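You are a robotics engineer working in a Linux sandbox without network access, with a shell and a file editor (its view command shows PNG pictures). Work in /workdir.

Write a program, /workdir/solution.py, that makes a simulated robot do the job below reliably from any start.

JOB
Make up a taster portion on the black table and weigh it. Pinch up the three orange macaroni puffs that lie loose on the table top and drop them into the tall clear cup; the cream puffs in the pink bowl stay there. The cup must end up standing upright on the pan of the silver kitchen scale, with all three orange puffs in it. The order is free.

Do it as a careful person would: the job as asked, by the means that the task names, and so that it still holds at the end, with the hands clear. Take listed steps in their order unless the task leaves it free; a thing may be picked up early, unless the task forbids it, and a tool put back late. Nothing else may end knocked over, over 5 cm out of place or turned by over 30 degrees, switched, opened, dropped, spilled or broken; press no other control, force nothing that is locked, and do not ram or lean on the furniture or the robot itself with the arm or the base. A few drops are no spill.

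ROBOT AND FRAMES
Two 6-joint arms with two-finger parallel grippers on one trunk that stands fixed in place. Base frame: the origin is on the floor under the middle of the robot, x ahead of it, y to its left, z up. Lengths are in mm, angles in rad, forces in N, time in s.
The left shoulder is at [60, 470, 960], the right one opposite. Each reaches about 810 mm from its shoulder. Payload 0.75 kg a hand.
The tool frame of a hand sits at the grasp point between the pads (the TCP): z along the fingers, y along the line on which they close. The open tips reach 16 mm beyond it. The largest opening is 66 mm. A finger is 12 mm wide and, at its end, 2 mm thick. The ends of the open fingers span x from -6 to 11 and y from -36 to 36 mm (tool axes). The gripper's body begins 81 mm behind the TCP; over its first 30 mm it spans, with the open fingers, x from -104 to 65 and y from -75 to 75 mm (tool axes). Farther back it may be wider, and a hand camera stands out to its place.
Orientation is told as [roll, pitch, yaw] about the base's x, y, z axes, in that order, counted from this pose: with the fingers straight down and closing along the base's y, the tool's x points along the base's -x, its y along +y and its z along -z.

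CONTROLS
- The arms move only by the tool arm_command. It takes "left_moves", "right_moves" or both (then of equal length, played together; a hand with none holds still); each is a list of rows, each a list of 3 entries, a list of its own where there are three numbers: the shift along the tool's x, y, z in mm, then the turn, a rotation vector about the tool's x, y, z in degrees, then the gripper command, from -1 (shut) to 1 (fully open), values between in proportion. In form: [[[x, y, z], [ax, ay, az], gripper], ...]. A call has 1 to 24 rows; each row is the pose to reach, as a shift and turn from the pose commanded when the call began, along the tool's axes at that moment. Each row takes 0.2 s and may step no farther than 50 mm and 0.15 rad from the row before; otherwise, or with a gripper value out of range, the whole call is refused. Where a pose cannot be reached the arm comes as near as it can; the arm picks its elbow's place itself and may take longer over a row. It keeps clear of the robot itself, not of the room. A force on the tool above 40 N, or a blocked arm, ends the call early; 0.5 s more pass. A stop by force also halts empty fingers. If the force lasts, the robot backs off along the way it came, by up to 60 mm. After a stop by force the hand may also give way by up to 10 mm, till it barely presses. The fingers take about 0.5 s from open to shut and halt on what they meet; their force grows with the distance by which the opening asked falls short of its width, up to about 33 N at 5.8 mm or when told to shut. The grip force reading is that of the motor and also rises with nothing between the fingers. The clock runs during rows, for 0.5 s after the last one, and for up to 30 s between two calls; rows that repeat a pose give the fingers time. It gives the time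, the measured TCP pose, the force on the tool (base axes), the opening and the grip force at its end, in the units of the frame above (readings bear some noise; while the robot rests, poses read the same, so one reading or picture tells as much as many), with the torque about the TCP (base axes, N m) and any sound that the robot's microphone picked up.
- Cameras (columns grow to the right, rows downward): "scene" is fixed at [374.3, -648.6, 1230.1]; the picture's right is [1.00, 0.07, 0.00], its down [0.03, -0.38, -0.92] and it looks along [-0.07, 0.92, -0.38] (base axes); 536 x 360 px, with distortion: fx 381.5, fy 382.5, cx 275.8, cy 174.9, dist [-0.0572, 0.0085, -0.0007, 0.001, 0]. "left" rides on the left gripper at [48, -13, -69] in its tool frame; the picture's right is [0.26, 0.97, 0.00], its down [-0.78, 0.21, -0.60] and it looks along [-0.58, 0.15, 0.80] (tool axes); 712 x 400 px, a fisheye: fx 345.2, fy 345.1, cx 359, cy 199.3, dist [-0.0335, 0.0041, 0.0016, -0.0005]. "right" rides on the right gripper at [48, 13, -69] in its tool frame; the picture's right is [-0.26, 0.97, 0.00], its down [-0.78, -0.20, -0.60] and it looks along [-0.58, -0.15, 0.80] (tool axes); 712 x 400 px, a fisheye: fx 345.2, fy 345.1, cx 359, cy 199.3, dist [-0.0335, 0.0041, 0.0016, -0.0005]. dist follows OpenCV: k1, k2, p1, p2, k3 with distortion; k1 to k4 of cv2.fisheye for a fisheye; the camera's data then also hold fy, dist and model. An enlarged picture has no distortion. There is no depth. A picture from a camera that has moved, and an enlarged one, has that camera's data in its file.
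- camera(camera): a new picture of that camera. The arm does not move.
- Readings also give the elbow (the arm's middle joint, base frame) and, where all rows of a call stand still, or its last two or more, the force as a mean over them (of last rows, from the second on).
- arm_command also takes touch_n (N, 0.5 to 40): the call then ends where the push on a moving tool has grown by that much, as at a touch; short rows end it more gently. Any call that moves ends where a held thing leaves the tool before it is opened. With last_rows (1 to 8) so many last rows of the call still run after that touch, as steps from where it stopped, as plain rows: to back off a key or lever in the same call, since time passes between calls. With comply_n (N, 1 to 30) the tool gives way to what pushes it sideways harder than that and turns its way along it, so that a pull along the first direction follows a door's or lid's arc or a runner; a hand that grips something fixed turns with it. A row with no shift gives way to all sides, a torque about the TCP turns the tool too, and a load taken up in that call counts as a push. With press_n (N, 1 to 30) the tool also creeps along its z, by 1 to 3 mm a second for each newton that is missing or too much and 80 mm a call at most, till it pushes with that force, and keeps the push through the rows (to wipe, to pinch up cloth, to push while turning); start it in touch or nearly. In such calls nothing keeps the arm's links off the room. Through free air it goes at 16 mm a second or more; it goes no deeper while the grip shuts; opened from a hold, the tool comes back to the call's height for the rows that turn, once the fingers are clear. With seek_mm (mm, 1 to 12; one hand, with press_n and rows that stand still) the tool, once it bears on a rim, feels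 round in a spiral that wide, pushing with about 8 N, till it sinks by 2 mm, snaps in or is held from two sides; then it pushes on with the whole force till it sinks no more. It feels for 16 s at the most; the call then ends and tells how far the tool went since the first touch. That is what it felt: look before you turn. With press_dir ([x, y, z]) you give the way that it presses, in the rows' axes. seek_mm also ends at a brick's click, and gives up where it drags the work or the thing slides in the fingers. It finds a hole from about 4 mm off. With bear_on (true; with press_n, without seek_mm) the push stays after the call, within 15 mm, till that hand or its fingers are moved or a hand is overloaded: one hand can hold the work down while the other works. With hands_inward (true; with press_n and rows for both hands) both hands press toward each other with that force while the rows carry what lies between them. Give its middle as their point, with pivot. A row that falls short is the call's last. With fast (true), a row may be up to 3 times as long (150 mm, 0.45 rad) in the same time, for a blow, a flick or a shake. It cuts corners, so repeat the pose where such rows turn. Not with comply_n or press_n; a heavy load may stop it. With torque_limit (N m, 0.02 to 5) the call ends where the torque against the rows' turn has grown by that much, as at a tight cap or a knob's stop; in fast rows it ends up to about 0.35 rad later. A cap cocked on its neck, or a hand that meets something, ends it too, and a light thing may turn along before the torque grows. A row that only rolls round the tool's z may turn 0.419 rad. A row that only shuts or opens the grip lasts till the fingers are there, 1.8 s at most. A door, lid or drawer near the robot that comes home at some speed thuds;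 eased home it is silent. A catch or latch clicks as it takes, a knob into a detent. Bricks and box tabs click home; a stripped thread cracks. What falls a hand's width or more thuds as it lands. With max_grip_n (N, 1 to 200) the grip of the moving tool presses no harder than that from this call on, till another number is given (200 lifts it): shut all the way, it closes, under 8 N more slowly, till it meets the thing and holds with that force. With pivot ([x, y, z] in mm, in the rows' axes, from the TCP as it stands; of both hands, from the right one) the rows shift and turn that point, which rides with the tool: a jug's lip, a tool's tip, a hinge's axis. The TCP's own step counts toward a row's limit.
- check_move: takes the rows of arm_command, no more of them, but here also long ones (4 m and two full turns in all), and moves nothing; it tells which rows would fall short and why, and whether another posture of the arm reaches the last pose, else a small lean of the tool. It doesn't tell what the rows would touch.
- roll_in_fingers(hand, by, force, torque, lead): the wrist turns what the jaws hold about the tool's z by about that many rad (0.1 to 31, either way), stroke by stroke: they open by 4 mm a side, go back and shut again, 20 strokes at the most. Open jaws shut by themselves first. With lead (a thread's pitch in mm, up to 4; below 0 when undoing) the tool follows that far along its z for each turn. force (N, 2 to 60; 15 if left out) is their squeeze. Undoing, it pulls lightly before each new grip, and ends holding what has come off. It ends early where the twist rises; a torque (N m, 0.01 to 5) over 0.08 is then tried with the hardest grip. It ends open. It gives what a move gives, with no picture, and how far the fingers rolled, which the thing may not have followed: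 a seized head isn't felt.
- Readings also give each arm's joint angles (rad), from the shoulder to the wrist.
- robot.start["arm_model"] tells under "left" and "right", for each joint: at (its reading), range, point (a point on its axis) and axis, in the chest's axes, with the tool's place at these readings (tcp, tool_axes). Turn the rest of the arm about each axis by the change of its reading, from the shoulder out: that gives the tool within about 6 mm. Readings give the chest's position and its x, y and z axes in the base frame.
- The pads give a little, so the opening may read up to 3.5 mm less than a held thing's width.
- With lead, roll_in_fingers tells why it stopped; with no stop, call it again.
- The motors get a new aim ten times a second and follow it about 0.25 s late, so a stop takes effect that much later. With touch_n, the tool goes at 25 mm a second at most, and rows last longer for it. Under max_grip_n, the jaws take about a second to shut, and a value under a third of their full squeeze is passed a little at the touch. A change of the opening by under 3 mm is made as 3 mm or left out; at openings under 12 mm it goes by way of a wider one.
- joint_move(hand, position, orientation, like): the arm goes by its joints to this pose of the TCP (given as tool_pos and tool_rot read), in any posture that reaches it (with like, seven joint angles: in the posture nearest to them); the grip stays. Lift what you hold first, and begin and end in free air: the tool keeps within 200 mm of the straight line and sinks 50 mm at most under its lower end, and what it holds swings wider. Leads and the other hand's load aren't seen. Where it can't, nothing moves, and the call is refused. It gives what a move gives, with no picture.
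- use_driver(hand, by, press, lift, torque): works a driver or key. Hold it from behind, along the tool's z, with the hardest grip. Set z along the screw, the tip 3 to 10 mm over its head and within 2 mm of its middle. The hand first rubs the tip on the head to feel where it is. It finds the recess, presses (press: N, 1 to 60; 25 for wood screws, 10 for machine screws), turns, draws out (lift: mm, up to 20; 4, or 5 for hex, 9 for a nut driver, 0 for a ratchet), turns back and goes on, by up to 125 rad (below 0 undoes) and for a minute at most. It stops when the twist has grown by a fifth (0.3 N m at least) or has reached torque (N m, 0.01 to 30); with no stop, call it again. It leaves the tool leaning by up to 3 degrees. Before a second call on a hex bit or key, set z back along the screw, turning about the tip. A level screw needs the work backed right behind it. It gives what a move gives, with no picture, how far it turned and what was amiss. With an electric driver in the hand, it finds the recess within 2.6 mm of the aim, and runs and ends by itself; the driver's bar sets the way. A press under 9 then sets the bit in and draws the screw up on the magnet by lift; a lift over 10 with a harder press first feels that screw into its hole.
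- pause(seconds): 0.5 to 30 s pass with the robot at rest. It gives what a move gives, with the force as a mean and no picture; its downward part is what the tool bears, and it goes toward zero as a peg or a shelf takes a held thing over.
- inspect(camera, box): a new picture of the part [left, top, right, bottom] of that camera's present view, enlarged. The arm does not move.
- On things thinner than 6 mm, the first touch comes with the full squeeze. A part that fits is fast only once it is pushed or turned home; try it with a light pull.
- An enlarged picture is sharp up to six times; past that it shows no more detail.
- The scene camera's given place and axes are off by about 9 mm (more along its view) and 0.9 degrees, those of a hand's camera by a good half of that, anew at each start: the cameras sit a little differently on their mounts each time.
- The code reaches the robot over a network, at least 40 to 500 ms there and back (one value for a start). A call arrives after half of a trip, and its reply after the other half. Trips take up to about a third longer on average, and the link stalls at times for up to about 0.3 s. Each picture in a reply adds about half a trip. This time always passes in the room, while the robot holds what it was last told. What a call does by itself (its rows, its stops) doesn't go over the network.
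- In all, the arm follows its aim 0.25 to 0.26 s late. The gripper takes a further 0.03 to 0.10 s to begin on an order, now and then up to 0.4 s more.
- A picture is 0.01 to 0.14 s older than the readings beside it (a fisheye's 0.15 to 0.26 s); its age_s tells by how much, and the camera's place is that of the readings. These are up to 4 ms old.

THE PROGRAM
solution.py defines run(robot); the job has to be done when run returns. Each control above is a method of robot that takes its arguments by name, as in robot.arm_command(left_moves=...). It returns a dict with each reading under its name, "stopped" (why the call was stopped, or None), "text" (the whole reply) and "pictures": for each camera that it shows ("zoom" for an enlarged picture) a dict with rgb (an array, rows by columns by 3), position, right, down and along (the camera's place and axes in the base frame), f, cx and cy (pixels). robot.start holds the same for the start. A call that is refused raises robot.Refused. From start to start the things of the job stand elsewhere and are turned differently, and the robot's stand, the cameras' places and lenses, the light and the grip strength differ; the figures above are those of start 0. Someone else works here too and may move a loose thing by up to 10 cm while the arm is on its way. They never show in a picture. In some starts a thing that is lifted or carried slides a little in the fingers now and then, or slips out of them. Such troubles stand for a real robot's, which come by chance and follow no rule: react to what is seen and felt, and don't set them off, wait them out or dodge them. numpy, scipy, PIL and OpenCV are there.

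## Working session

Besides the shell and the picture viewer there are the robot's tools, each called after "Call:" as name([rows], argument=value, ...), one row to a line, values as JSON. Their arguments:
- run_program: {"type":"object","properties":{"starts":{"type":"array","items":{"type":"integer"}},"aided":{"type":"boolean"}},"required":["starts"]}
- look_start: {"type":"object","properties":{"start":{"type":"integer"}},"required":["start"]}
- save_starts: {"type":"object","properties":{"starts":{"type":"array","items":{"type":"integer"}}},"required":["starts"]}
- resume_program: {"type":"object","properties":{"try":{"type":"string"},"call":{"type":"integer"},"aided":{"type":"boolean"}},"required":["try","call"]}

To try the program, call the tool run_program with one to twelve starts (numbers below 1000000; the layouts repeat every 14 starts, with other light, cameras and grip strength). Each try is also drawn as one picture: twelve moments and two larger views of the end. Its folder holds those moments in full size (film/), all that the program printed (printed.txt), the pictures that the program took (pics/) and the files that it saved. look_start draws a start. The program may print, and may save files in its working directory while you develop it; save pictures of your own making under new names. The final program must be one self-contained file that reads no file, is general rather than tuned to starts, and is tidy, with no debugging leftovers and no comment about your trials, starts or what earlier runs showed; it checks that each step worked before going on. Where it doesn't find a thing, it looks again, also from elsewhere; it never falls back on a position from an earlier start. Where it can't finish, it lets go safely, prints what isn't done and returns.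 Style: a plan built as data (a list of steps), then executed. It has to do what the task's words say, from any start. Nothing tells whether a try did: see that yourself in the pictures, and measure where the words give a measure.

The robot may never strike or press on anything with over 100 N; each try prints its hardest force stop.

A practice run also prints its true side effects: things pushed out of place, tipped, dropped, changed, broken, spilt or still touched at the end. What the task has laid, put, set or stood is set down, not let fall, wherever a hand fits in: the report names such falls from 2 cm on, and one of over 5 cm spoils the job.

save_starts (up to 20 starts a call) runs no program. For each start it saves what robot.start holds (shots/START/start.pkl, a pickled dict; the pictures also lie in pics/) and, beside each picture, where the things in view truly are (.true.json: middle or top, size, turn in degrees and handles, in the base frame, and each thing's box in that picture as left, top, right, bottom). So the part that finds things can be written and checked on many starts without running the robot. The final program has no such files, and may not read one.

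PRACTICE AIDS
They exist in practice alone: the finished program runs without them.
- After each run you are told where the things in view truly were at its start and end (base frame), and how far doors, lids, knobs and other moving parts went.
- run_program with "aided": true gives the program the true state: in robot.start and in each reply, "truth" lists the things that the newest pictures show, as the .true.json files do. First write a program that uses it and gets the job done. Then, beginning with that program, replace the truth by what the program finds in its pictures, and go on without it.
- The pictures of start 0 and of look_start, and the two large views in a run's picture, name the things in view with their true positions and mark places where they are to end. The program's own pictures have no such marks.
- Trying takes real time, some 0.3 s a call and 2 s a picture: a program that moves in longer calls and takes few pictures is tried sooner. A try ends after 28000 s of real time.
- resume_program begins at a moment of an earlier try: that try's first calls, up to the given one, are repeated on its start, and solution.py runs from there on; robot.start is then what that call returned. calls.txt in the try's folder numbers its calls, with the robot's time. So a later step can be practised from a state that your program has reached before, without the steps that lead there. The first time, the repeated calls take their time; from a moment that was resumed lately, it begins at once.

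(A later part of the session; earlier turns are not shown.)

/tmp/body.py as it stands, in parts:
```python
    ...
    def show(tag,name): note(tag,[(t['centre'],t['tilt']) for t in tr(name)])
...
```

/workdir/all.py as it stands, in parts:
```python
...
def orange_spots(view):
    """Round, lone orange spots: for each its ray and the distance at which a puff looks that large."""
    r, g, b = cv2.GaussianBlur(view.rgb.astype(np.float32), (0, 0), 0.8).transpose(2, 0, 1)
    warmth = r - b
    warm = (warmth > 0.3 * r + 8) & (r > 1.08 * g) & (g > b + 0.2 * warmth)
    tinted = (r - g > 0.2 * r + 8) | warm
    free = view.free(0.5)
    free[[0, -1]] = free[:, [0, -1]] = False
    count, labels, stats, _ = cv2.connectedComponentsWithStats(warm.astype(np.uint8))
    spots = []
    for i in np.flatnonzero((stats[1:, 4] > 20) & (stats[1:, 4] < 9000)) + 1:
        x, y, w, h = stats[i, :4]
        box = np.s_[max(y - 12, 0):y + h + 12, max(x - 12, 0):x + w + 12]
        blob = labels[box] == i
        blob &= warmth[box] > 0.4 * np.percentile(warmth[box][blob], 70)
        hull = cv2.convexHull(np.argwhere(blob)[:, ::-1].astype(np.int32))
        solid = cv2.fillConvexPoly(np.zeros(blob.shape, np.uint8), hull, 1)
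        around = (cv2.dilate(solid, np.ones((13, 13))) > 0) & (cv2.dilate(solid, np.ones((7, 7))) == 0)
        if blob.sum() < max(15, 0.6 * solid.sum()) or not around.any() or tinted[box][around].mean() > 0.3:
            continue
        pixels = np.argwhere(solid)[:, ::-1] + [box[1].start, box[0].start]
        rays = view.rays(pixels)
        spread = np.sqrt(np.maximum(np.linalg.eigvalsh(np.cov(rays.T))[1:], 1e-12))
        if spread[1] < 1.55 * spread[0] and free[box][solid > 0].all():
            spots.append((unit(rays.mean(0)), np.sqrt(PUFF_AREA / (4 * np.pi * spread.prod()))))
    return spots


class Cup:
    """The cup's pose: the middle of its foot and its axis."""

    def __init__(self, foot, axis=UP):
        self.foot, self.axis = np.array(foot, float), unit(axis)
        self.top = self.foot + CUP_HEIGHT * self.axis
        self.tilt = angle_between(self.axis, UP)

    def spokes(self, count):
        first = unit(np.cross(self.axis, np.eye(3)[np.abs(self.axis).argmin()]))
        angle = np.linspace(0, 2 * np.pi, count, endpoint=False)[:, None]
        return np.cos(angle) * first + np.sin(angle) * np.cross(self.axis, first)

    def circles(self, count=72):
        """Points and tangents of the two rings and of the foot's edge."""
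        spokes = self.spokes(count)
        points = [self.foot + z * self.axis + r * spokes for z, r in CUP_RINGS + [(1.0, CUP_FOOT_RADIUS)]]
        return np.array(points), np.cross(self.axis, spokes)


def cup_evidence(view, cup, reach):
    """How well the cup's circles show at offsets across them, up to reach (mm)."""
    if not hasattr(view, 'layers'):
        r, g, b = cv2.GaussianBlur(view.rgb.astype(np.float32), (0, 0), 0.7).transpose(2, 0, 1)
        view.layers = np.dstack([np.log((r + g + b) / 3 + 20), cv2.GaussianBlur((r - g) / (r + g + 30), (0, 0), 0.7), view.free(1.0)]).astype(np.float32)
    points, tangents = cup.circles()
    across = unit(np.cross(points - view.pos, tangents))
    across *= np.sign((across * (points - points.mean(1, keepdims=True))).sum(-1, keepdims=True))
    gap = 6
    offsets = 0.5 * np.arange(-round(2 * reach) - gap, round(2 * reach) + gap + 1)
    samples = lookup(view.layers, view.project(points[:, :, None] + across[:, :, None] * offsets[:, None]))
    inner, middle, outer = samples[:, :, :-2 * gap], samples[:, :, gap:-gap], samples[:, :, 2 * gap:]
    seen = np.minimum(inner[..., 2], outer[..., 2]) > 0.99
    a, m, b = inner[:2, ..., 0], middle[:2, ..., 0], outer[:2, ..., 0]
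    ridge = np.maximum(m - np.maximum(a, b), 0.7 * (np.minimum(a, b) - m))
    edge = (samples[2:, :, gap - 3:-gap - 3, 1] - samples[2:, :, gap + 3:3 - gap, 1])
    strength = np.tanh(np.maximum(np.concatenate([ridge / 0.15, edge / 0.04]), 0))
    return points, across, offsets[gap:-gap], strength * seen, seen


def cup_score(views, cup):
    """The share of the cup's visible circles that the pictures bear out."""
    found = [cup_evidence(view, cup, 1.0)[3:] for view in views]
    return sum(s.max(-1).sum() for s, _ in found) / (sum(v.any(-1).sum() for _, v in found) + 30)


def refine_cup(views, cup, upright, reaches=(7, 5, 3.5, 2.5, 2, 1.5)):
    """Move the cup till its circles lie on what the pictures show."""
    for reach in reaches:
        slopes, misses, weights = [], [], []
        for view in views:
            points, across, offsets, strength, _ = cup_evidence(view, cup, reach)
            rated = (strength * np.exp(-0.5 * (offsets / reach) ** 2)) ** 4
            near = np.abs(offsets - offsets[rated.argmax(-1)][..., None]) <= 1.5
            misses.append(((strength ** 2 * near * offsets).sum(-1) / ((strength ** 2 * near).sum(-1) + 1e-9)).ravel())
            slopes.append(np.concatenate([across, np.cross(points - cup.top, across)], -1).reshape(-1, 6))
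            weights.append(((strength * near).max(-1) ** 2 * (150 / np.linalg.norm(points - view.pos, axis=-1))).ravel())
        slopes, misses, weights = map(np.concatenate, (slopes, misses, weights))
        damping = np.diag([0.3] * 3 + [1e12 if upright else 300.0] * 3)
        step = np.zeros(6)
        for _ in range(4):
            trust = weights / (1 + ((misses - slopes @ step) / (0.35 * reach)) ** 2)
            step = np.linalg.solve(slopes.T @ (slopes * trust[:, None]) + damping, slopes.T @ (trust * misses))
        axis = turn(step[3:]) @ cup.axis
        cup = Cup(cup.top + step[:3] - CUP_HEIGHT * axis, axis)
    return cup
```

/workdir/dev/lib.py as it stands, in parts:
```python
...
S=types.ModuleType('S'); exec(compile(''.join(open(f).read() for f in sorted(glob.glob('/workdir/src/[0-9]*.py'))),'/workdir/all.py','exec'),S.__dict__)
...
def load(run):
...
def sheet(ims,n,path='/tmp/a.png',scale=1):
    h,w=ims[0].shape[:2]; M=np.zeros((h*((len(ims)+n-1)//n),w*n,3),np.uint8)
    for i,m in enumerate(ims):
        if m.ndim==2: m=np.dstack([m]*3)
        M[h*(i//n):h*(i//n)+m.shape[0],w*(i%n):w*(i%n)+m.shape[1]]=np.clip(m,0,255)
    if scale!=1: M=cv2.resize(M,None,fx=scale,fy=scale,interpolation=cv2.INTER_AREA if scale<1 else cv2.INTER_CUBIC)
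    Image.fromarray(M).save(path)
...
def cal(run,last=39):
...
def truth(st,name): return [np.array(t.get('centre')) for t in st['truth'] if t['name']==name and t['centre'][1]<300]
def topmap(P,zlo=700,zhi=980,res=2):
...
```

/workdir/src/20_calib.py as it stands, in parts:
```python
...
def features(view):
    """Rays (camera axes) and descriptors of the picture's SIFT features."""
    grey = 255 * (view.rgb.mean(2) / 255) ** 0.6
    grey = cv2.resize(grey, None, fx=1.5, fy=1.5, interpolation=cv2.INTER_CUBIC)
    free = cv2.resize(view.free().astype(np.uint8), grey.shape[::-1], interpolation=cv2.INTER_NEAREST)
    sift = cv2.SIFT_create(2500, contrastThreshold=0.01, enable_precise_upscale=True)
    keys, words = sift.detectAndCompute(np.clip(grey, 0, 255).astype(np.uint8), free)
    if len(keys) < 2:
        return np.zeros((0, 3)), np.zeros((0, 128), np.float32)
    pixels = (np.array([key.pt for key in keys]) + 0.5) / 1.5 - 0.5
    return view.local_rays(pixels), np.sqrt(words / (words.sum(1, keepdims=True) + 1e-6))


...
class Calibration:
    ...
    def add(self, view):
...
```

View /tmp/a.png

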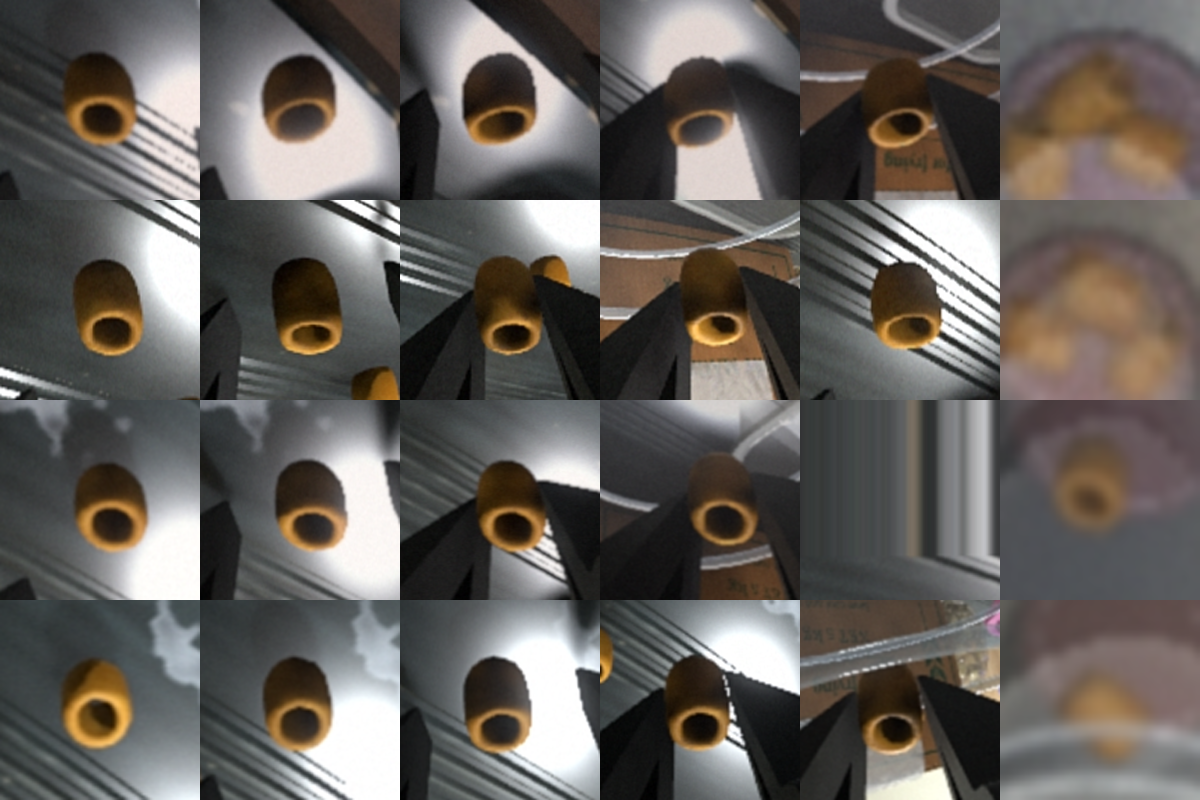

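```bash
cd /workdir && mkdir -p old && cp -r src old/src1 && cp /tmp/body.py old/ && python3 - <<'E'
import pickle
st=pickle.load(open('/workdir/shots/0/start.pkl','rb'))
print({k:(v if k!='rgb' else v.shape) for k,v in st['pictures']['left'].items()})
E
cat > src/10_core.py <<'E'
"""Stands the clear cup on the kitchen scale and drops the three loose orange puffs into it.

The arms calibrate themselves on pictures of their hand cameras, which also give a map of the table.
The plan is a list of steps, each with the condition that it brings about. The first step whose
condition does not hold is run next, so whatever slips or is moved is looked for and taken up again.
Lengths are in mm, in the base frame.
"""
from collections import Counter, namedtuple
from functools import cached_property
from itertools import combinations, product

import cv2
import numpy as np
from scipy import ndimage, sparse
from scipy.spatial import cKDTree
from scipy.spatial.transform import Rotation

HANDS = ("left", "right")
UP = np.array([0.0, 0.0, 1.0])
FINGERS_DOWN = np.diag([-1.0, 1.0, -1.0])
JOINTS = [0, 1, 3, 4, 5, 6]      # the third joint of the readings is a dummy
FULL_OPENING = 66.0
WRIST_LENGTH, WRIST_REACH = 200.0, 595.0
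CAMERA_ON_HAND = np.array([48.0, 0.0, -69.0])
# A finger's cross-sections in tool axes: z, least and greatest x, thickness.
FINGER_SECTIONS = [(16, -2, 9, 2), (0, -6, 13, 7), (-20, -11, 18, 13), (-40, -16, 23, 19), (-55, -24, 32, 24),
                   (-70, -24, 32, 24), (-85, -24, 32, 24)]
# Balls that enclose a finger (y from its pad) and the rest of the hand, in tool axes: x, y, z, radius.
FINGER_BALLS = np.array([(0, 1, 13, 4), (7, 1, 13, 4), (3, 3, 2, 8), (3, 5, -12, 12), (3, 8, -30, 17),
                         (4, 12, -58, 27)], float)
HAND_BALLS = np.array([(0, y, -96, 26) for y in (-55, -28, 0, 28, 55)] + [
    (50, 0, -80, 28), (-45, 0, -115, 32), (-80, 0, -118, 32), (0, 0, -135, 42), (0, 0, -185, 42)], float)


class Trouble(Exception):
    """A step did not work."""


# ---------------------------------------------------------------- geometry

def turn(vector):
    return cv2.Rodrigues(np.asarray(vector, float))[0]


def turn_vector(matrix):
    return Rotation.from_matrix(matrix).as_rotvec()


def unit(v):
    v = np.asarray(v, float)
    return v / np.maximum(np.linalg.norm(v, axis=-1, keepdims=True), 1e-12)


def level(v):
    return v * np.array([1.0, 1.0, 0.0])


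def heading(v):
    return np.degrees(np.arctan2(v[1], v[0]))


def toward(yaw):
    return np.array([np.cos(np.radians(yaw)), np.sin(np.radians(yaw)), 0.0])


def angle_between(a, b):
    return np.degrees(np.arccos(np.clip(unit(a) @ unit(b), -1, 1)))


def square_to(v):
    """Two unit vectors at right angles to v and to each other."""
    first = unit(np.cross(v, np.eye(3)[np.abs(v).argmin()]))
    return first, np.cross(unit(v), first)


def attitude(yaw, tilt, bank=0.0):
    """Tool axes: the fingers point down and by tilt (degrees) toward the heading yaw."""
    return Rotation.from_euler("ZYX", [yaw, -tilt, bank], degrees=True).as_matrix() @ FINGERS_DOWN


def aimed(camera, target):
    """The tool pose that has the camera here and the target where the fingers do not hide it."""
    rot = attitude(heading(target - camera), angle_between(target - camera, -UP) - 18)
    return camera - rot @ CAMERA_ON_HAND, rot


def shifted(pose, by):
    return pose[0] + by, pose[1]


# ---------------------------------------------------------------- arms

class Link:
    """The robot, with its latest readings."""

    def __init__(self, robot):
        self.robot, self.state = robot, dict(robot.start)

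    def call(self, control, **arguments):
        try:
            reply = getattr(self.robot, control)(**arguments)
        except self.robot.Refused as refusal:
            raise Trouble(f"{control} was refused: {refusal}") from refusal
        self.state.update(reply)
        return reply


class Arm:
    """One arm: its kinematics, its calibration and its friction-compensated moves."""

    def __init__(self, link, hand):
        self.link, self.hand = link, hand
        start = link.robot.start
        model = start["arm_model"][hand]
        chest, axes = np.array(start["chest position"]), np.array(start["chest axes"]).T
        self.home = np.array(model["at"])[JOINTS]
        self.limits = np.array(model["range"])[JOINTS]
        self.points = np.array(model["point"])[JOINTS] @ axes.T + chest
        self.axes = unit(np.array(model["axis"])[JOINTS] @ axes.T)
        self.home_tcp = axes @ model["tcp"] + chest
        self.home_rot = Rotation.from_matrix(axes @ np.array(model["tool_axes"]).T).as_matrix()
        self.shoulder = self.points[1]
        self.side = np.sign(self.shoulder[1])
        self.offset = np.zeros(6)        # true joint angles less those read
        self.mount = np.zeros(6)         # the camera's true place on the hand less the given one
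        self.opening = FULL_OPENING      # as last commanded
        self.command = None              # joint angles as last commanded; None while they are not known

    def chain(self, q):
        """TCP, tool axes, joint axes and joint points at these joint angles."""
        rot, shift = np.eye(3), np.zeros(3)
        axes, points = np.empty((6, 3)), np.empty((6, 3))
        for i in range(6):
            axes[i], points[i] = rot @ self.axes[i], rot @ self.points[i] + shift
            rot = rot @ turn(self.axes[i] * (q[i] - self.home[i]))
            shift = points[i] - rot @ self.points[i]
        return rot @ self.home_tcp + shift, rot @ self.home_rot, axes, points

    def solve(self, pos, rot, q):
        """Joint angles near q that give this pose, or None."""
        q = np.array(q, float)
        scale = np.array([1, 1, 1, 200, 200, 200.0])
        for _ in range(40):
            p, r, axes, points = self.chain(q)
            miss = np.r_[pos - p, turn_vector(rot @ r.T)] * scale
            if np.abs(miss).max() < 0.01:
                return q
            jac = np.vstack([np.cross(axes, p - points).T, axes.T]) * scale[:, None]
            step = np.linalg.solve(jac.T @ jac + 4 * np.eye(6), jac.T @ miss)
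            q += step * min(1.0, 0.4 / np.abs(step).max())
        return None

    def strain(self, q):
        """0 at ease; 1 or more with the elbow stretched, the wrist straight or a joint at its limit."""
        if q is None:
            return np.inf
        q = q - self.offset
        room = np.minimum(q - self.limits[:, 0], self.limits[:, 1] - q).min()
        return max(0.0, (1.0 - q[2]) / 0.4, (0.45 - q[4]) / 0.3, (0.15 - room) / 0.12, abs(q[3]) - 1.0)

    def posture(self, pos, rot):
        """True joint angles for this pose, with the elbow up and the wrist bent down, or None."""
        wrist = pos - WRIST_LENGTH * rot[:, 2] - self.shoulder
        if np.linalg.norm(wrist) > WRIST_REACH:
            return None
        swing = np.radians(heading(wrist) - heading(self.points[4] - self.shoulder))
        q = np.array([self.home[0] + swing * self.axes[0, 2], 0.4, 1.5, 0.0, 1.1, 0.0])
        _, near, axes, _ = self.chain(q)
        q[5] = turn_vector(rot @ near.T) @ axes[5]
        q = self.solve(pos, rot, q)
        if q is not None:
            q = (q + np.pi) % (2 * np.pi) - np.pi
        return q if self.strain(q) < 1 else None

    def raised(self, q, height):
        """The posture q with the TCP lifted to this height by shoulder and elbow, if it is lower."""
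        q, pos = q.copy(), self.chain(q)[0]
        goal = pos + max(height - pos[2], 0) * (UP - 0.1 * unit(level(pos - self.shoulder)))
        for _ in range(6):
            pos, _, axes, points = self.chain(q)
            jac = np.cross(axes, pos - points)[:3].T
            q[:3] += np.linalg.solve(jac.T @ jac + 2000 * np.eye(3), jac.T @ (goal - pos))
        return q

    def balls(self, q, opening):
        """Centres and radii of balls that enclose the hand and the forearm."""
        pos, rot, _, points = self.chain(q)
        finger = FINGER_BALLS + [0, opening / 2, 0, 0]
        hand = np.r_[finger, finger * [1, -1, 1, 1], HAND_BALLS]
        forearm = np.linspace(points[4], points[2], 6)[1:]
        return np.r_[pos + hand[:, :3] @ rot.T, forearm], np.r_[hand[:, 3], np.full(len(forearm), 38.0)]

    def reading(self, name):
        return self.link.state[f"{self.hand}_{name}"]

    def joints(self):
        """The joint angles as read, refined by the pose as read."""
        rough = np.array(self.reading("joint angles"))[JOINTS]
        rot = Rotation.from_euler("xyz", self.reading("tool_rot")).as_matrix() @ FINGERS_DOWN
        fine = self.solve(np.array(self.reading("tool_pos")), rot, rough)
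        return fine if fine is not None and np.abs(fine - rough).max() < 0.05 else rough

    def pose(self):
        """The true TCP and tool axes."""
        return self.chain(self.joints() + self.offset)[:2]

    def dead_band(self, q):
        """By how much the command leads each joint as it moves down and up its range."""
        tcp, _, axes, points = self.chain(q)
        lever = np.abs(np.cross(0.6 * points[4] + 0.4 * tcp - points, UP) * axes).sum(1)
        low = -np.array([2, 3 + 0.082 * lever[1], 0.048 * lever[2], 3, 5, 3]) / 1000
        return low, np.array([2, -3, 0.5, 2, 2, 3]) / 1000

    def commanded(self):
        """The joint angles last commanded; if they are not known, the present pose is commanded first."""
        if self.command is None:
            q = self.joints()
            q = q + np.mean(self.dead_band(q), axis=0)
            pos, rot = self.chain(q)[:2]
            self.link.call("joint_move", hand=self.hand, position=pos.tolist(),
                           orientation=Rotation.from_matrix(rot @ FINGERS_DOWN).as_euler("xyz").tolist(),
                           like=np.insert(q, 2, 0.0).tolist())
            self.command = q
        return self.command

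    def divided(self, stations, step):
        """Postures between these, no more than step (mm, of the hand's parts) apart."""
        path = []
        for before, after in zip(stations, stations[1:]):
            poses = [self.chain(q)[:2] for q in np.linspace(before, after, 4)]
            way = max(max(np.linalg.norm(p1 - p0), 330 * np.linalg.norm(turn_vector(r1 @ r0.T)))
                      for (p0, r0), (p1, r1) in zip(poses, poses[1:]))
            path += list(np.linspace(before, after, 2 + int(3 * way / step))[1:])
        return path

    def send(self, stations, **options):
        """Command these joint angles row by row."""
        path = self.divided([self.commanded()] + stations, 43)
        for first in range(0, len(path), 24):
            part = path[first:first + 24]
            pos, rot = self.chain(self.command)[:2]
            rows = []
            for q in part:
                p, r = self.chain(q)[:2]
                rows.append([(rot.T @ (p - pos)).tolist(), np.degrees(turn_vector(rot.T @ r)).tolist(),
                             float(2 * self.opening / FULL_OPENING - 1)])
            reply = self.link.call("arm_command", **{self.hand + "_moves": rows}, **options)
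            self.command = part[-1]
            if reply["stopped"] or np.abs(self.joints() - self.command).max() > 0.15:
                self.command = None
                raise Trouble(f"the {self.hand} arm stopped short: {reply['stopped']}")

    def follow(self, path):
        """Go through these true joint angles, leading each joint by its dead band."""
        lead = self.commanded() - self.joints()
        at = self.joints()
        held = lead.copy() if np.abs(path[-1] - self.offset - at).max() < 0.05 else None
        rows = []
        for q in np.array(path) - self.offset:
            low, high = self.dead_band(q)
            if held is not None:
                low, high = np.minimum(low, held), np.maximum(high, held)
            rising, falling = q > at + 0.001, q < at - 0.001
            lead = np.where(rising, high, np.where(falling, low, np.clip(lead, low, high)))
            at = np.where(rising | falling, q, at)
            rows.append(at + lead)
        self.send(rows + rows[-1:] * 2)

    def move(self, goal, step=14.0, within=None):
        """Go straight to the goal pose; with within (mm), correct the arrival till it is that near."""
        for _ in range(3):
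            path = [self.joints() + self.offset]
            pos, rot = self.chain(path[0])[:2]
            swing = turn_vector(goal[1] @ rot.T)
            count = 1 + int(max(np.linalg.norm(goal[0] - pos), 330 * np.linalg.norm(swing)) / step)
            for part in np.arange(1, count + 1) / count:
                path.append(self.solve(pos + part * (goal[0] - pos), turn(part * swing) @ rot, path[-1]))
                if self.strain(path[-1]) > max(1.3, self.strain(path[0])):
                    raise Trouble(f"the {self.hand} arm cannot reach {np.round(goal[0])}")
            self.follow(path[1:])
            miss = np.linalg.norm(self.pose()[0] - goal[0])
            if within is None or miss < within:
                break
        if miss > 10:
            raise Trouble(f"the {self.hand} arm is {miss:.0f} mm off its goal")

    def grip(self, opening, force=200.0):
        """Open or shut the fingers where they are; gives the opening reached."""
        self.opening = opening
        self.send([self.commanded()], max_grip_n=force)
        self.send([self.command] * 2)
        return self.reading("grip_width")

    def holds(self, widths):
        return self.opening == 0 and widths[0] < self.reading("grip_width") < widths[1]

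    def look(self, box=None):
        """A new picture of the hand camera, or an enlarged one of this part of it."""
        if box is None:
            return View(self, self.link.call("camera", camera=self.hand)["pictures"][self.hand])
        return View(self, self.link.call("inspect", camera=self.hand, box=box)["pictures"]["zoom"])


# ---------------------------------------------------------------- cameras

def lookup(image, pixels):
    """Bilinear samples of an image; zero outside it."""
    flat = pixels.reshape(-1, 2).astype(np.float32)
    padded = np.pad(flat, ((0, -len(flat) % 1024), (0, 0))).reshape(-1, 1024, 2)
    values = cv2.remap(image, padded, None, cv2.INTER_LINEAR)
    return values.reshape(-1, *image.shape[2:])[:len(flat)].reshape(*pixels.shape[:-1], *image.shape[2:])


class View:
    """A picture of a hand camera, with the camera's calibrated pose."""

    PINHOLE = (1 / 3, 2 / 15, 17 / 315, 62 / 2835)     # the fisheye terms that give no distortion

    def __init__(self, arm, picture):
        self.arm, self.rgb = arm, picture["rgb"]
        self.q, self.opening = arm.joints(), arm.reading("grip_width")
        self.focal = np.array([picture["f"], picture.get("fy", picture["f"])], float)
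        self.middle = np.array([picture["cx"], picture["cy"]], float)
        self.dist = picture["dist"][:4] if picture.get("model") == "fisheye" else self.PINHOLE
        tcp, rot = arm.chain(self.q)[:2]
        given = np.array([picture["right"], picture["down"], picture["along"]], float).T
        self.on_hand = rot.T @ (picture["position"] - tcp), rot.T @ Rotation.from_matrix(given).as_matrix()
        self.update()

    def placed(self, offset, mount):
        tcp, rot = self.arm.chain(self.q + offset)[:2]
        return tcp + rot @ (self.on_hand[0] + mount[:3]), rot @ turn(mount[3:]) @ self.on_hand[1]

    def update(self):
        self.pos, self.rot = self.placed(self.arm.offset, self.arm.mount)
        self.tcp, self.tool = self.arm.chain(self.q + self.arm.offset)[:2]

    def bend(self, angle):
        square, (k1, k2, k3, k4) = angle * angle, self.dist
        return 1 + square * (k1 + square * (k2 + square * (k3 + square * k4)))

    def project(self, points):
        local = (np.asarray(points, float) - self.pos) @ self.rot
        across = np.hypot(local[..., 0], local[..., 1]) + 1e-9
        angle = np.minimum(np.arctan2(across, local[..., 2]), 1.7)
        return local[..., :2] * (angle * self.bend(angle) / across)[..., None] * self.focal + self.middle

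    def local_rays(self, pixels):
        xy = (np.asarray(pixels, float) - self.middle) / self.focal
        bent = np.linalg.norm(xy, axis=-1) + 1e-9
        angle = bent
        for _ in range(8):
            angle = bent / self.bend(angle)
        return np.concatenate([xy * (np.sin(angle) / bent)[..., None], np.cos(angle)[..., None]], axis=-1)

    def rays(self, pixels):
        return self.local_rays(pixels) @ self.rot.T

    def free(self, margin):
        """Mask of the pixels that neither the fingers nor the lens's border hide."""
        rows, columns = self.rgb.shape[:2]
        grid = np.stack(np.meshgrid(np.arange(columns), np.arange(rows)), -1)
        mask = (np.linalg.norm((grid - self.middle) / self.focal, axis=-1) < 1.02).astype(np.uint8)
        for side in (-1, 1):
            outline = [self.project(self.tcp + np.array(
                [[x, side * (self.opening / 2 + y), z] for x in (back - margin, front + margin)
                 for y in (-margin, thick + margin)]) @ self.tool.T) for z, back, front, thick in FINGER_SECTIONS]
            for near, far in zip(outline, outline[1:]):
                cv2.fillConvexPoly(mask, cv2.convexHull(np.r_[near, far].round().astype(np.int32)), 0)
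        return mask > 0

    @cached_property
    def layers(self):
        """Per pixel: brightness (as a logarithm), pinkness, orangeness and whether it is free."""
        r, g, b = cv2.GaussianBlur(self.rgb.astype(np.float32), (0, 0), 0.7).transpose(2, 0, 1)
        pink = cv2.GaussianBlur((r - g) / (r + g + 30), (0, 0), 0.7)
        orange = (np.clip(((r - b) / (r + 10) - 0.13) / 0.14, 0, 1)
                  * np.clip(((g - b) / np.maximum(r - b, 1) - 0.25) / 0.15, 0, 1))
        return np.dstack([np.log((r + g + b) / 3 + 20), pink, orange, self.free(1.5)]).astype(np.float32)

    def sample(self, points):
        """The layers where these points show, and which of the points are in sight."""
        bright, pink, orange, free = np.moveaxis(lookup(self.layers, self.project(points)), -1, 0)
        return bright, pink, orange, free > 0.99
E
sed -i 's/view.free().astype/view.free(3.0).astype/; /self.sd=np.sqrt/d' src/20_calib.py
cat > src/30_see.py <<'E'


# ---------------------------------------------------------------- mapping the table

def stereo_points(a, b):
    """Points of the surfaces that both views show."""
    step, width = np.radians(0.25), np.linalg.norm(b.pos - a.pos)
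    base = (b.pos - a.pos) / width
    side = unit(np.cross(a.rot[:, 2] + b.rot[:, 2], base))
    along, about = np.meshgrid(np.arange(-340, 240) * step, np.arange(-260, 260) * step)
    rays = np.sin(along)[..., None] * base + np.cos(along)[..., None] * (
        np.cos(about)[..., None] * np.cross(base, side) + np.sin(about)[..., None] * side)
    details, seen = [], []
    for view in (a, b):
        bright, _, _, free = view.sample(view.pos + 100 * rays)
        around = cv2.GaussianBlur(bright * free, (0, 0), 6) / (cv2.GaussianBlur(np.float32(free), (0, 0), 6) + 1e-6)
        details.append((bright - around) * free)
        seen.append(np.float32(free))
    matcher = cv2.StereoSGBM_create(0, 128, 5, P1=200, P2=1200, disp12MaxDiff=1, preFilterCap=31, uniquenessRatio=12,
                                    speckleWindowSize=40, speckleRange=2, mode=cv2.STEREO_SGBM_MODE_SGBM_3WAY)
    shift = matcher.compute(*[np.clip(128 + 200 * d, 0, 255).astype(np.uint8) for d in details]) / 16
    rows, columns = np.indices(shift.shape)
    twins = np.dstack([columns - shift, rows])
    slope_a, slope_b = np.gradient(details[0], axis=1), np.gradient(lookup(details[1], twins), axis=1)
    both, aa, bb = (cv2.blur(p, (7, 7)) for p in (slope_a * slope_b, slope_a ** 2, slope_b ** 2))
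    good = ((shift > 8) & (both > 0.65 * np.sqrt((aa + 2e-5) * (bb + 2e-5)))
            & (cv2.erode(seen[0] * lookup(seen[1], twins), np.ones((9, 9))) > 0.99))
    parallax = shift[good] * step
    return a.pos + rays[good] * (width * np.cos(along[good] - parallax) / np.sin(parallax))[:, None]


def map_table(views):
    """The table's height, and points of whatever stands well above it."""
    clouds = [stereo_points(a, b) for a, b in combinations(views, 2)
              if 40 < np.linalg.norm(a.pos - b.pos) < 140 and angle_between(a.rot[:, 2], b.rot[:, 2]) < 60]
    clouds = [c[((c > (*REGION[:, 0], 400)) & (c < (*REGION[:, 1], 1000))).all(1)] for c in clouds]
    clouds = [c[np.unique(np.round(c / 4), axis=0, return_index=True)[1]] for c in clouds if len(c)]
    if len(clouds) < 5:
        raise Trouble("too little of the table shows")
    points = np.concatenate(clouds)
    votes = sum(np.isfinite(cKDTree(c).query(points, distance_upper_bound=7)[0]).astype(int) for c in clouds)
    points = points[votes >= 3]
    if len(points) < 2000:
        raise Trouble("too little of the table shows")
    table = np.bincount(points[:, 2].round().astype(int)).argmax()
    table = np.median(points[np.abs(points[:, 2] - table) < 5, 2])
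    return table, points[points[:, 2] > table + 30]


def level_grid(height, cell):
    """Points of a level plane over the region within reach."""
    x, y = np.meshgrid(np.arange(*REGION[0], cell), np.arange(*REGION[1], cell), indexing="ij")
    return np.dstack([x, y, np.full(x.shape, height)])


def matched(image, offsets, weights):
    """For each cell the weighted sum of the image at these offsets (in cells) from it."""
    offsets = np.round(offsets).astype(int)
    reach = np.abs(offsets).max()
    kernel = np.zeros((2 * reach + 1,) * 2, np.float32)
    np.add.at(kernel, tuple(offsets.T + reach), weights)
    return cv2.filter2D(np.float32(image), -1, kernel, borderType=cv2.BORDER_CONSTANT)


def peaks(score, count, apart):
    """The cells of the highest local maxima."""
    cells = np.argwhere(score == ndimage.maximum_filter(score, 2 * apart + 1))
    return [tuple(cell) for cell in cells[np.argsort(-score[tuple(cells.T)])[:count]]]


# ---------------------------------------------------------------- the scale

class Scale:
    """The scale's pose: the middle of its top, and the heading from its display to its pan."""

    def __init__(self, middle, yaw):
        self.middle, self.yaw = np.array(middle, float), yaw
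        self.axes = np.array([toward(yaw), toward(yaw + 90)])
        self.pan = self.middle + PAN_SHIFT * self.axes[0]

    def patch(self, along, across):
        return self.middle + np.array(list(product(along, across))) @ self.axes

    def covers(self, point):
        return (np.abs(self.axes @ (point - self.middle)) < SCALE_HALF_SIZE).all()

    def outline(self):
        """Points of the straight parts of its edge, and their inward normals."""
        points, normals = [], []
        for axis, sign in product((0, 1), (-1, 1)):
            for along in np.arange(15 - SCALE_HALF_SIZE[1 - axis], SCALE_HALF_SIZE[1 - axis] - 14, 3):
                points.append(sign * SCALE_HALF_SIZE[axis] * self.axes[axis] + along * self.axes[1 - axis])
                normals.append(-sign * self.axes[axis])
        return self.middle + np.array(points), np.array(normals)


def scale_score(views, scale):
    """The share of the scale's visible edge at which it is brighter within than without."""
    points, normals = scale.outline()
    borne = total = 0
    for view in views:
        bright, _, _, free = view.sample(points + np.array([5, -5])[:, None, None] * normals)
        borne += (np.tanh((bright[0] - bright[1]) / 0.2) * free.all(0)).sum()
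        total += free.all(0).sum()
    return borne / max(total, 0.6 * len(points))


def find_scale(views, table):
    """The bright rectangle of the scale's size, or None. The end with more detail has the display."""
    cell = 3.0
    grid = level_grid(table + SCALE_HEIGHT, cell)
    slopes, count = 0, 1
    for view in views:
        bright, _, _, free = view.sample(grid)
        slope = np.array(np.gradient(cv2.GaussianBlur(bright, (0, 0), 0.7)))
        free = cv2.erode(np.uint8(free), np.ones((5, 5)))
        slopes, count = slopes + free * slope / (np.linalg.norm(slope, axis=0) + 0.05), count + free
    slopes = slopes / count
    found = []
    for yaw in range(0, 180, 3):
        points, normals = Scale(np.zeros(3), yaw).outline()
        score = sum(matched(slopes[k], points[:, :2] / cell, normals[:, k]) for k in (0, 1))
        found.append((score.max(), Scale(grid[np.unravel_index(score.argmax(), score.shape)], yaw)))
    scale = max(found, key=lambda entry: entry[0])[1]
    if scale_score(views, scale) < SCALE_SURE:
        return None
    detail = np.linalg.norm(slopes, axis=0)
    ends = [Scale(scale.middle, scale.yaw + flip) for flip in (0, 180)]
    cells = [(end.patch(range(-96, -72, 3), range(-66, 67, 3)) - grid[0, 0])[:, :2] / cell for end in ends]
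    return ends[np.argmax([ndimage.map_coordinates(detail, c.T, order=1).mean() for c in cells])]


# ---------------------------------------------------------------- the cup

class Cup:
    """The cup's pose: the middle of its foot and its axis."""

    def __init__(self, foot, axis=UP):
        self.foot, self.axis = np.array(foot, float), unit(axis)
        self.top = self.foot + CUP_HEIGHT * self.axis
        self.tilt = angle_between(self.axis, UP)

    def spokes(self, count):
        angle = np.linspace(0, 2 * np.pi, count, endpoint=False)
        return np.c_[np.cos(angle), np.sin(angle)] @ np.array(square_to(self.axis))

    def circles(self, count):
        """Points and tangents of the two rings and of the foot's edge."""
        spokes = self.spokes(count)
        points = [self.foot + z * self.axis + r * spokes for z, r in CUP_RINGS + [(1.0, CUP_FOOT_RADIUS)]]
        return np.array(points), np.cross(self.axis, spokes)

    def wall(self):
        spokes = self.spokes(32)
        return np.linspace(self.foot + CUP_FOOT_RADIUS * spokes, self.top + CUP_TOP_RADIUS * spokes, 16).reshape(-1, 3)

    def encloses(self, points, margin):
        along = (points - self.foot) @ self.axis
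        across = np.linalg.norm(points - self.foot - along[..., None] * self.axis, axis=-1)
        radius = np.interp(along, (0, CUP_HEIGHT), (CUP_FOOT_RADIUS, CUP_TOP_RADIUS))
        return (along > -margin) & (along < CUP_HEIGHT + margin) & (across < radius + margin)

    def moved(self, old, new):
        """This cup after a tool that holds it has gone from one pose to another."""
        swing = new[1] @ old[1].T
        return Cup(new[0] + swing @ (self.foot - old[0]), swing @ self.axis)


def cup_evidence(view, cup, reach):
    """How well the cup's circles show at offsets across them, up to reach (mm)."""
    points, tangents = cup.circles(72)
    across = unit(np.cross(points - view.pos, tangents))
    across *= np.sign((across * (points - points.mean(1, keepdims=True))).sum(-1, keepdims=True))
    gap = 6
    offsets = 0.5 * np.arange(-round(2 * reach) - gap, round(2 * reach) + gap + 1)
    bright, pink, _, free = view.sample(points[:, :, None] + across[:, :, None] * offsets[:, None])
    seen = free[..., :-2 * gap] & free[..., 2 * gap:]
    inner, middle, outer = bright[:2, :, :-2 * gap], bright[:2, :, gap:-gap], bright[:2, :, 2 * gap:]
    ridge = np.maximum(middle - np.maximum(inner, outer), 0.7 * (np.minimum(inner, outer) - middle))
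    edge = pink[2:, :, gap - 3:-gap - 3] - pink[2:, :, gap + 3:3 - gap]
    strength = np.tanh(np.maximum(np.concatenate([ridge / 0.15, edge / 0.04]), 0))
    return points, across, offsets[gap:-gap], strength * seen, seen


def cup_score(views, cup):
    """The share of the cup's visible circles that the pictures bear out."""
    found = [cup_evidence(view, cup, 1.0)[3:] for view in views]
    return sum(s.max(-1).sum() for s, _ in found) / (sum(v.any(-1).sum() for _, v in found) + 30)


def refine_cup(views, cup, keep_axis):
    """Move the cup till its circles lie on what the pictures show."""
    for reach in (7, 5, 3.5, 2.5, 2, 1.5):
        slopes, misses, weights = [], [], []
        for view in views:
            points, across, offsets, strength, _ = cup_evidence(view, cup, reach)
            rated = strength * np.exp(-0.5 * (offsets / reach) ** 2)
            power = strength ** 2 * (np.abs(offsets - offsets[rated.argmax(-1)][..., None]) <= 1.5)
            misses.append(((power * offsets).sum(-1) / (power.sum(-1) + 1e-9)).ravel())
            slopes.append(np.concatenate([across, np.cross(points - cup.top, across)], -1).reshape(-1, 6))
            weights.append((power.max(-1) * 150 / np.linalg.norm(points - view.pos, axis=-1)).ravel())
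        slopes, misses, weights = map(np.concatenate, (slopes, misses, weights))
        damping = np.diag([0.3] * 3 + [1e12 if keep_axis else 300.0] * 3)
        step = np.zeros(6)
        for _ in range(4):
            trust = weights / (1 + ((misses - slopes @ step) / (0.35 * reach)) ** 2)
            step = np.linalg.solve(slopes.T @ (slopes * trust[:, None]) + damping, slopes.T @ (trust * misses))
        axis = cup.axis if keep_axis else turn(step[3:]) @ cup.axis
        cup = Cup(cup.top + step[:3] - CUP_HEIGHT * axis, axis)
    return cup


def best_cup(views, guesses, keep_axis):
    """The guess that, once refined, the pictures bear out best; None if they bear out none."""
    cups = [refine_cup(views, guess, keep_axis) for guess in guesses]
    scores = [cup_score(views, cup) for cup in cups]
    return cups[np.argmax(scores)] if max(scores) > CUP_SURE else None


def find_cup(views, table):
    """Search the table for the cup's two white rings, as it stands or else as it lies."""
    cell = 3.0
    lines = [np.tanh(cv2.morphologyEx(view.layers[..., 0], cv2.MORPH_TOPHAT, np.ones((7, 7))) / 0.2)
             for view in views]
    lines = [np.dstack([line * view.layers[..., 3], view.layers[..., 3]]) for view, line in zip(views, lines)]
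    levels = {}

    def evidence(index):
        if index not in levels:
            grid = level_grid(table + index * cell, cell)
            total = sum(lookup(line, view.project(grid)) for view, line in zip(views, lines))
            mean = total[..., 0] / (total[..., 1] + 2)
            levels[index] = mean - cv2.blur(mean, (7, 7))
        return levels[index]

    slope = (CUP_TOP_RADIUS - CUP_FOOT_RADIUS) / CUP_HEIGHT
    standing = [Cup([0, 0, table]), Cup([0, 0, table + SCALE_HEIGHT])]
    lying = [Cup([0, 0, table + CUP_FOOT_RADIUS], toward(yaw) + slope * UP) for yaw in range(0, 360, 6)]
    places = level_grid(0.0, cell)
    for models in (standing, lying):
        guesses = []
        for model in models:
            points = model.circles(72)[0][:2].reshape(-1, 3) - [0, 0, table]
            index = np.round(points[:, 2] / cell).astype(int)
            score = sum(matched(evidence(i), points[index == i, :2] / cell, 1) for i in set(index))
            guesses += [(score[at], Cup(model.foot + places[at], model.axis)) for at in peaks(score, 3, 8)]
        guesses = [guess for _, guess in sorted(guesses, key=lambda entry: -entry[0])[:6]]
        cup = best_cup(views, guesses, keep_axis=models is standing)
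        if cup is not None:
            return cup
    return None


# ---------------------------------------------------------------- the puffs

def orange_spots(view):
    """Round, lone orange spots: for each its ray and the distance at which a puff looks that large."""
    r, g, b = cv2.GaussianBlur(view.rgb.astype(np.float32), (0, 0), 0.8).transpose(2, 0, 1)
    warmth = r - b
    warm = (warmth > 0.3 * r + 8) & (r > 1.08 * g) & (g > b + 0.2 * warmth)
    tinted = (r - g > 0.2 * r + 8) | warm
    free = view.free(0.5)
    free[[0, -1]] = free[:, [0, -1]] = False
    _, labels, stats, _ = cv2.connectedComponentsWithStats(warm.astype(np.uint8))
    spots = []
    for i in np.flatnonzero((stats[1:, 4] > 20) & (stats[1:, 4] < 9000)) + 1:
        x, y, w, h = stats[i, :4]
        box = np.s_[max(y - 12, 0):y + h + 12, max(x - 12, 0):x + w + 12]
        blob = labels[box] == i
        blob &= warmth[box] > 0.4 * np.percentile(warmth[box][blob], 70)
        hull = cv2.convexHull(np.argwhere(blob)[:, ::-1].astype(np.int32))
        solid = cv2.fillConvexPoly(np.zeros(blob.shape, np.uint8), hull, 1)
        around = (cv2.dilate(solid, np.ones((13, 13))) > 0) & (cv2.dilate(solid, np.ones((7, 7))) == 0)
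        if blob.sum() < max(15, 0.6 * solid.sum()) or not around.any() or tinted[box][around].mean() > 0.3:
            continue
        rays = view.rays(np.argwhere(solid)[:, ::-1] + [box[1].start, box[0].start])
        spread = np.sqrt(np.maximum(np.linalg.eigvalsh(np.cov(rays.T))[1:], 1e-12))
        if spread[1] < 1.55 * spread[0] and free[box][solid > 0].all():
            spots.append((unit(rays.mean(0)), np.sqrt(PUFF_AREA / (4 * np.pi * spread.prod()))))
    return spots


def find_puffs(views, table, scale):
    """The middles of the puffs that several views show lying on the table or on the scale."""
    sightings = []
    for view in views:
        for (ray, distance), floor in product(orange_spots(view), (table, scale.middle[2])):
            reach = (floor + PUFF_RADIUS - view.pos[2]) / min(ray[2], -1e-3)
            place = view.pos + reach * ray
            if 0.75 < distance / reach < 1.35 and scale.covers(place) == (floor > table):
                sightings.append((place, ray, reach))
    puffs = []
    while sightings:
        places, rays, reaches = map(np.array, zip(*sightings))
        close = np.linalg.norm(places[:, None] - places, axis=-1) < 7
        group = close[close.sum(1).argmax()]
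        sightings = [s for s, place in zip(sightings, places) if np.linalg.norm(place - places[group].mean(0)) > 12]
        if (rays[group] @ rays[group].T).min() > np.cos(np.radians(10)):
            continue
        blind = (np.eye(3) - rays[group, :, None] * rays[group, None]) * (300 / reaches[group, None, None]) ** 2
        blind += np.diag([0, 0, 0.1])
        puff = np.linalg.solve(blind.sum(0), np.einsum("nij,nj->i", blind, places[group]))
        if abs(puff[2] - places[group, 2].mean()) < 4:
            puffs.append(puff)
    return puffs


def facing_patch(view, point, reach, cell):
    """A square grid of points round this one, at right angles to the line of sight."""
    first, second = square_to(point - view.pos)
    steps = np.arange(-reach, reach + cell / 2, cell)
    return point + steps[:, None, None] * first + steps[:, None] * second


def disc(radius, inner=0.0):
    """The offsets of the cells within this radius (in cells) and not within the inner one."""
    cells = np.indices((2 * int(radius) + 1,) * 2).reshape(2, -1).T - int(radius)
    distance = np.linalg.norm(cells, axis=1)
    return cells[(distance <= radius) & (distance >= inner)]


def puff_near(view, place):
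    """The middle of the puff that this view shows near this place, or None."""
    grid = facing_patch(view, place, 26, 1.0)
    _, _, orange, free = view.sample(grid)
    body, around = disc(PUFF_RADIUS + 1.5), disc(PUFF_RADIUS + 6, PUFF_RADIUS + 3)
    score = matched(orange * free, body, 1 / len(body)) - matched(orange * free, around, 0.5 / len(around))
    score, grid = score[14:-14, 14:-14], grid[14:-14, 14:-14]
    if score.max() < 0.3:
        return None
    ray = grid[score > 0.93 * score.max()].mean(0) - view.pos
    return view.pos + ray * (place[2] - view.pos[2]) / ray[2]


def puffs_in(view, cup):
    """How many puffs this view shows on the cup's floor."""
    cell = 0.5
    middle = cup.foot + (PUFF_RADIUS + 3) * cup.axis
    grid = facing_patch(view, middle, CUP_FOOT_RADIUS + 4, cell)
    _, _, orange, free = view.sample(grid)
    mask = (cv2.GaussianBlur(orange, (0, 0), 1.5) > 0.5) & free
    mask = ndimage.binary_opening(mask & (np.linalg.norm(grid - middle, axis=-1) < CUP_FOOT_RADIUS + 4), iterations=3)
    return int(mask.sum() * cell ** 2 / PUFF_AREA + 0.65)
E
cat > src/15_things.py <<'E'


# ---------------------------------------------------------------- the things

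REGION = np.array([[150, 870], [-510, 570]])     # x and y of where they are looked for
PUFF_COUNT = 3
PUFF_RADIUS, PUFF_AREA = 8.0, 270.0              # the area of its outline
CUP_HEIGHT, CUP_FOOT_RADIUS, CUP_TOP_RADIUS = 149.0, 26.0, 43.3
CUP_RINGS = [(149.0, 44.2), (128.7, 42.3)]       # its white rings: height and radius
SCALE_HALF_SIZE, SCALE_HEIGHT = (110.0, 85.0), 18.0
PAN_SHIFT, PAN_RADIUS = 18.0, 70.0               # the pan's middle lies off the scale's, away from the display
CUP_SURE, SCALE_SURE = 0.4, 0.5                  # the scores from which a sighting counts
E
cat > dev/d6.py <<'E'
from lib import *
ims=[]
for run in ('007_start8','007_start2','007_start12','007_start0','006_start2','006_start6','006_start8','006_start12'):
    st,log,arms,views=cal(run); V=[v for v in views if v.call<39 and v.tcp[2]>950]; t=[time.time()]
    table,cl=S.map_table(V); t.append(time.time())
    sc=S.find_scale(V,table); t.append(time.time())
    cup=S.find_cup(V,table); t.append(time.time())
    P=S.find_puffs(V,table,sc); t.append(time.time())
    print(run,len(V),round(table,1),len(cl),'scale',sc.middle-truth(st,'kitchen scale')[0],sc.yaw,round(S.scale_score(V,sc),2),'cup',cup.foot+[0,0,75]-truth(st,'clear cup')[0],round(S.cup_score(V,cup),2),np.diff(t))
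    T=np.array(truth(st,'macaroni puff')); print('    ',[p-T[np.argmin(np.linalg.norm(T-p,axis=1))] for p in P])
    if run[:3]=='007':
        for v in views:
            if v.call>66 and v.arm.hand=='right' and v.tcp[2]<830 and v.opening>30:
                T=np.array([t['centre'] for t in v.truth if t['name']=='macaroni puff']); p=min(P,key=lambda p:np.linalg.norm(p[:2]-v.tcp[:2]))
                q=S.puff_near(v,p); print('       ',v.call,round(v.tcp[2]),q if q is None else (q-p)[:2],end='')
        print()
    ims.append(topmap(cl[~cup.encloses(cl,14)]))
sheet(ims,4,scale=0.7)
E
cd dev && python3 d6.py
```

```text
{'position': array([ 270. ,  144.1, 1125. ]), 'right': array([-0.2557,  0.9667,  0.0103]), 'down': array([0.7809, 0.2002, 0.5918]), 'along': array([ 0.57  ,  0.1594, -0.8061]), 'f': 345.2, 'cx': 359.0, 'cy': 199.3, 'fy': 345.1, 'dist': array([-0.0335,  0.0041,  0.0016, -0.0005]), 'model': 'fisheye', 'age_s': 0.175, 'rgb': (400, 712, 3)}
007_start8 18 718.4 11178 scale [-2.   -4.    7.39] 90 0.82 cup [-1.71 -1.24 -1.09] 0.76 [5.32 0.84 1.19 0.34]
     [array([-1.46, -0.45, -0.43]), array([-1.02, -0.55, -0.1 ]), array([-1.7 , -0.69,  0.7 ])]
        69 810 [1.19 0.49]        71 764 [1.49 0.65]        73 739 [2.3  1.34]        85 809 [1.39 0.33]        87 763 [2.27 0.59]        89 739 [3.73 1.75]        101 808 [1.33 0.72]        103 763 [2.25 1.17]        105 738 [1.98 1.26]
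007_start2 18 721.5 19568 scale [-5.    1.   10.47] 90 0.89 cup [-3.79  5.5   1.32] 0.79 [4.96 0.66 1.08 0.31]
     [array([-0.56,  4.33,  1.54]), array([-0.71,  3.1 ,  1.48]), array([-1.25,  2.51,  1.47])]
        69 811 [0.51 0.38]        72 767 [0.73 0.  ]        74 742 [ 0.56 -0.  ]        86 811 None        88 764 [ 0.3  -0.59]        91 739 [-0.79 -1.32]
007_start12 18 721.1 9017 scale [ 1.   -3.   10.09] 90 0.85 cup [ 0.99 -3.72  2.02] 0.68 [5.16 0.65 1.04 0.32]
     [array([ 0.84, -1.67,  1.59]), array([ 1.28, -2.15,  1.76]), array([ 0.91, -1.14,  1.72])]
        69 814 [-0.12  0.58]        71 767 [-0.21  0.75]        73 743 [0.94 1.23]
007_start0 18 721.3 13638 scale [-2.   -1.   10.33] 90 0.86 cup [-1.14  2.77  1.03] 0.82 [4.97 0.65 1.05 0.31]
     [array([-0.47,  2.08,  1.65]), array([-0.34,  2.1 ,  1.68]), array([-0.65,  1.93,  1.6 ])]
        69 811 [0.74 0.01]        71 765 [ 0.63 -0.17]        73 740 [ 0.37 -0.32]        85 811 [0.32 0.06]        89 767 [1.09 0.21]        91 741 [0.18 0.24]        103 811 [ 0.33 -0.43]        105 766 [ 1.11 -0.59]        109 742 [ 0.31 -0.95]
006_start2 11 722.8 11341 scale [-2.    4.   11.82] 90 0.92 cup [-3.29  7.9   3.35] 0.81 [1.95 0.63 0.64 0.19]
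     [array([0.55, 7.16, 3.3 ]), array([0.7 , 5.83, 3.21]), array([0.38, 5.31, 3.18])]Traceback (most recent call last):
  File "/workdir/dev/d6.py", line 8, in <module>
    P=S.find_puffs(V,table,sc); t.append(time.time())
  File "/workdir/all.py", line 786, in find_puffs
    for (ray, distance), floor in product(orange_spots(view), (table, scale.middle[2])):
                                                                      ^^^^^^^^^^^^
AttributeError: 'NoneType' object has no attribute 'middle'
```

```bash
cd /workdir/dev && cat > d7.py <<'E'
from lib import *
S.SCALE_SURE=0.0
for run in ('006_start2','006_start6','006_start8','006_start12'):
  for last in (39,999):
    f=f'/workdir/runs/{run}/cal.pkl'
    if os.path.exists(f): os.remove(f)
    st,log,arms,views=cal(run,last if last==39 else 1+max(v.call for v in load(run)[3] if v.tcp[2]>950)); V=[v for v in views if v.call<last and v.tcp[2]>950]
    table,cl=S.map_table(V)
    sc=S.find_scale(V,table)
    cup=S.find_cup(V,table)
    P=S.find_puffs(V,table,sc)
    print(run,len(V),round(table,1),len(cl),'scale',sc.middle-truth(st,'kitchen scale')[0],sc.yaw,round(S.scale_score(V,sc),2),'cup',cup and (cup.foot+[0,0,75]-truth(st,'clear cup')[0],round(S.cup_score(V,cup),2)))
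    T=np.array(truth(st,'macaroni puff')); print('    ',[p-T[np.argmin(np.linalg.norm(T-p,axis=1))] for p in P])
E
python3 d7.py
```

```text
006_start2 11 722.8 11341 scale [-2.    4.   11.82] 90 0.92 cup (array([-3.29,  7.9 ,  3.35]), np.float64(0.81))
     [array([0.55, 7.16, 3.3 ]), array([0.7 , 5.83, 3.21]), array([0.38, 5.31, 3.18])]
006_start2 18 722.1 17835 scale [-2.    1.   11.06] 90 0.9 cup (array([-3.74,  6.12,  3.3 ]), np.float64(0.8))
     [array([0.03, 4.88, 2.77]), array([-0.21,  3.67,  2.5 ]), array([-0.68,  3.12,  2.44])]
006_start6 10 734.6 7583 scale [-5.   10.   23.61] 90 0.46 cup (array([-0.02,  3.8 , 21.92]), np.float64(0.41))
     []
006_start6 18 718.6 16526 scale [ 1.   -2.    7.59] 90 0.84 cup (array([ 2.06,  0.19, -0.15]), np.float64(0.82))
     [array([ 2.13,  0.26, -0.89]), array([ 2.11,  0.3 , -0.89]), array([ 1.6 ,  0.12, -0.97])]
006_start8 12 714.4 9223 scale [-2.   -4.    3.38] 90 0.88 cup (array([-1.33, -1.93, -6.29]), np.float64(0.8))
     [array([-2.15, -1.31, -5.25]), array([-1.76, -1.65, -5.02]), array([-2.12, -1.9 , -4.67])]
006_start8 18 718.4 11273 scale [-2.   -1.    7.37] 90 0.83 cup (array([-0.53, -0.67, -1.71]), np.float64(0.77))
     [array([-0.8 , -0.33, -0.82]), array([-0.33, -0.51, -0.5 ]), array([-0.9 , -0.61,  0.33])]
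006_start12 10 720.9 4365 scale [7.   6.   9.87] 90 0.92 cup (array([6.92, 9.79, 2.47]), np.float64(0.7))
     [array([11.46,  6.98,  1.19]), array([12.77,  5.62,  0.98]), array([12.59,  5.14,  0.75])]
006_start12 18 721.8 7975 scale [ 4.   -3.   10.84] 90 0.85 cup (array([ 1.47, -2.87,  4.01]), np.float64(0.68))
     [array([ 1.83, -1.11,  2.41]), array([ 2.33, -1.52,  2.83]), array([ 1.72, -0.78,  2.48])]
```

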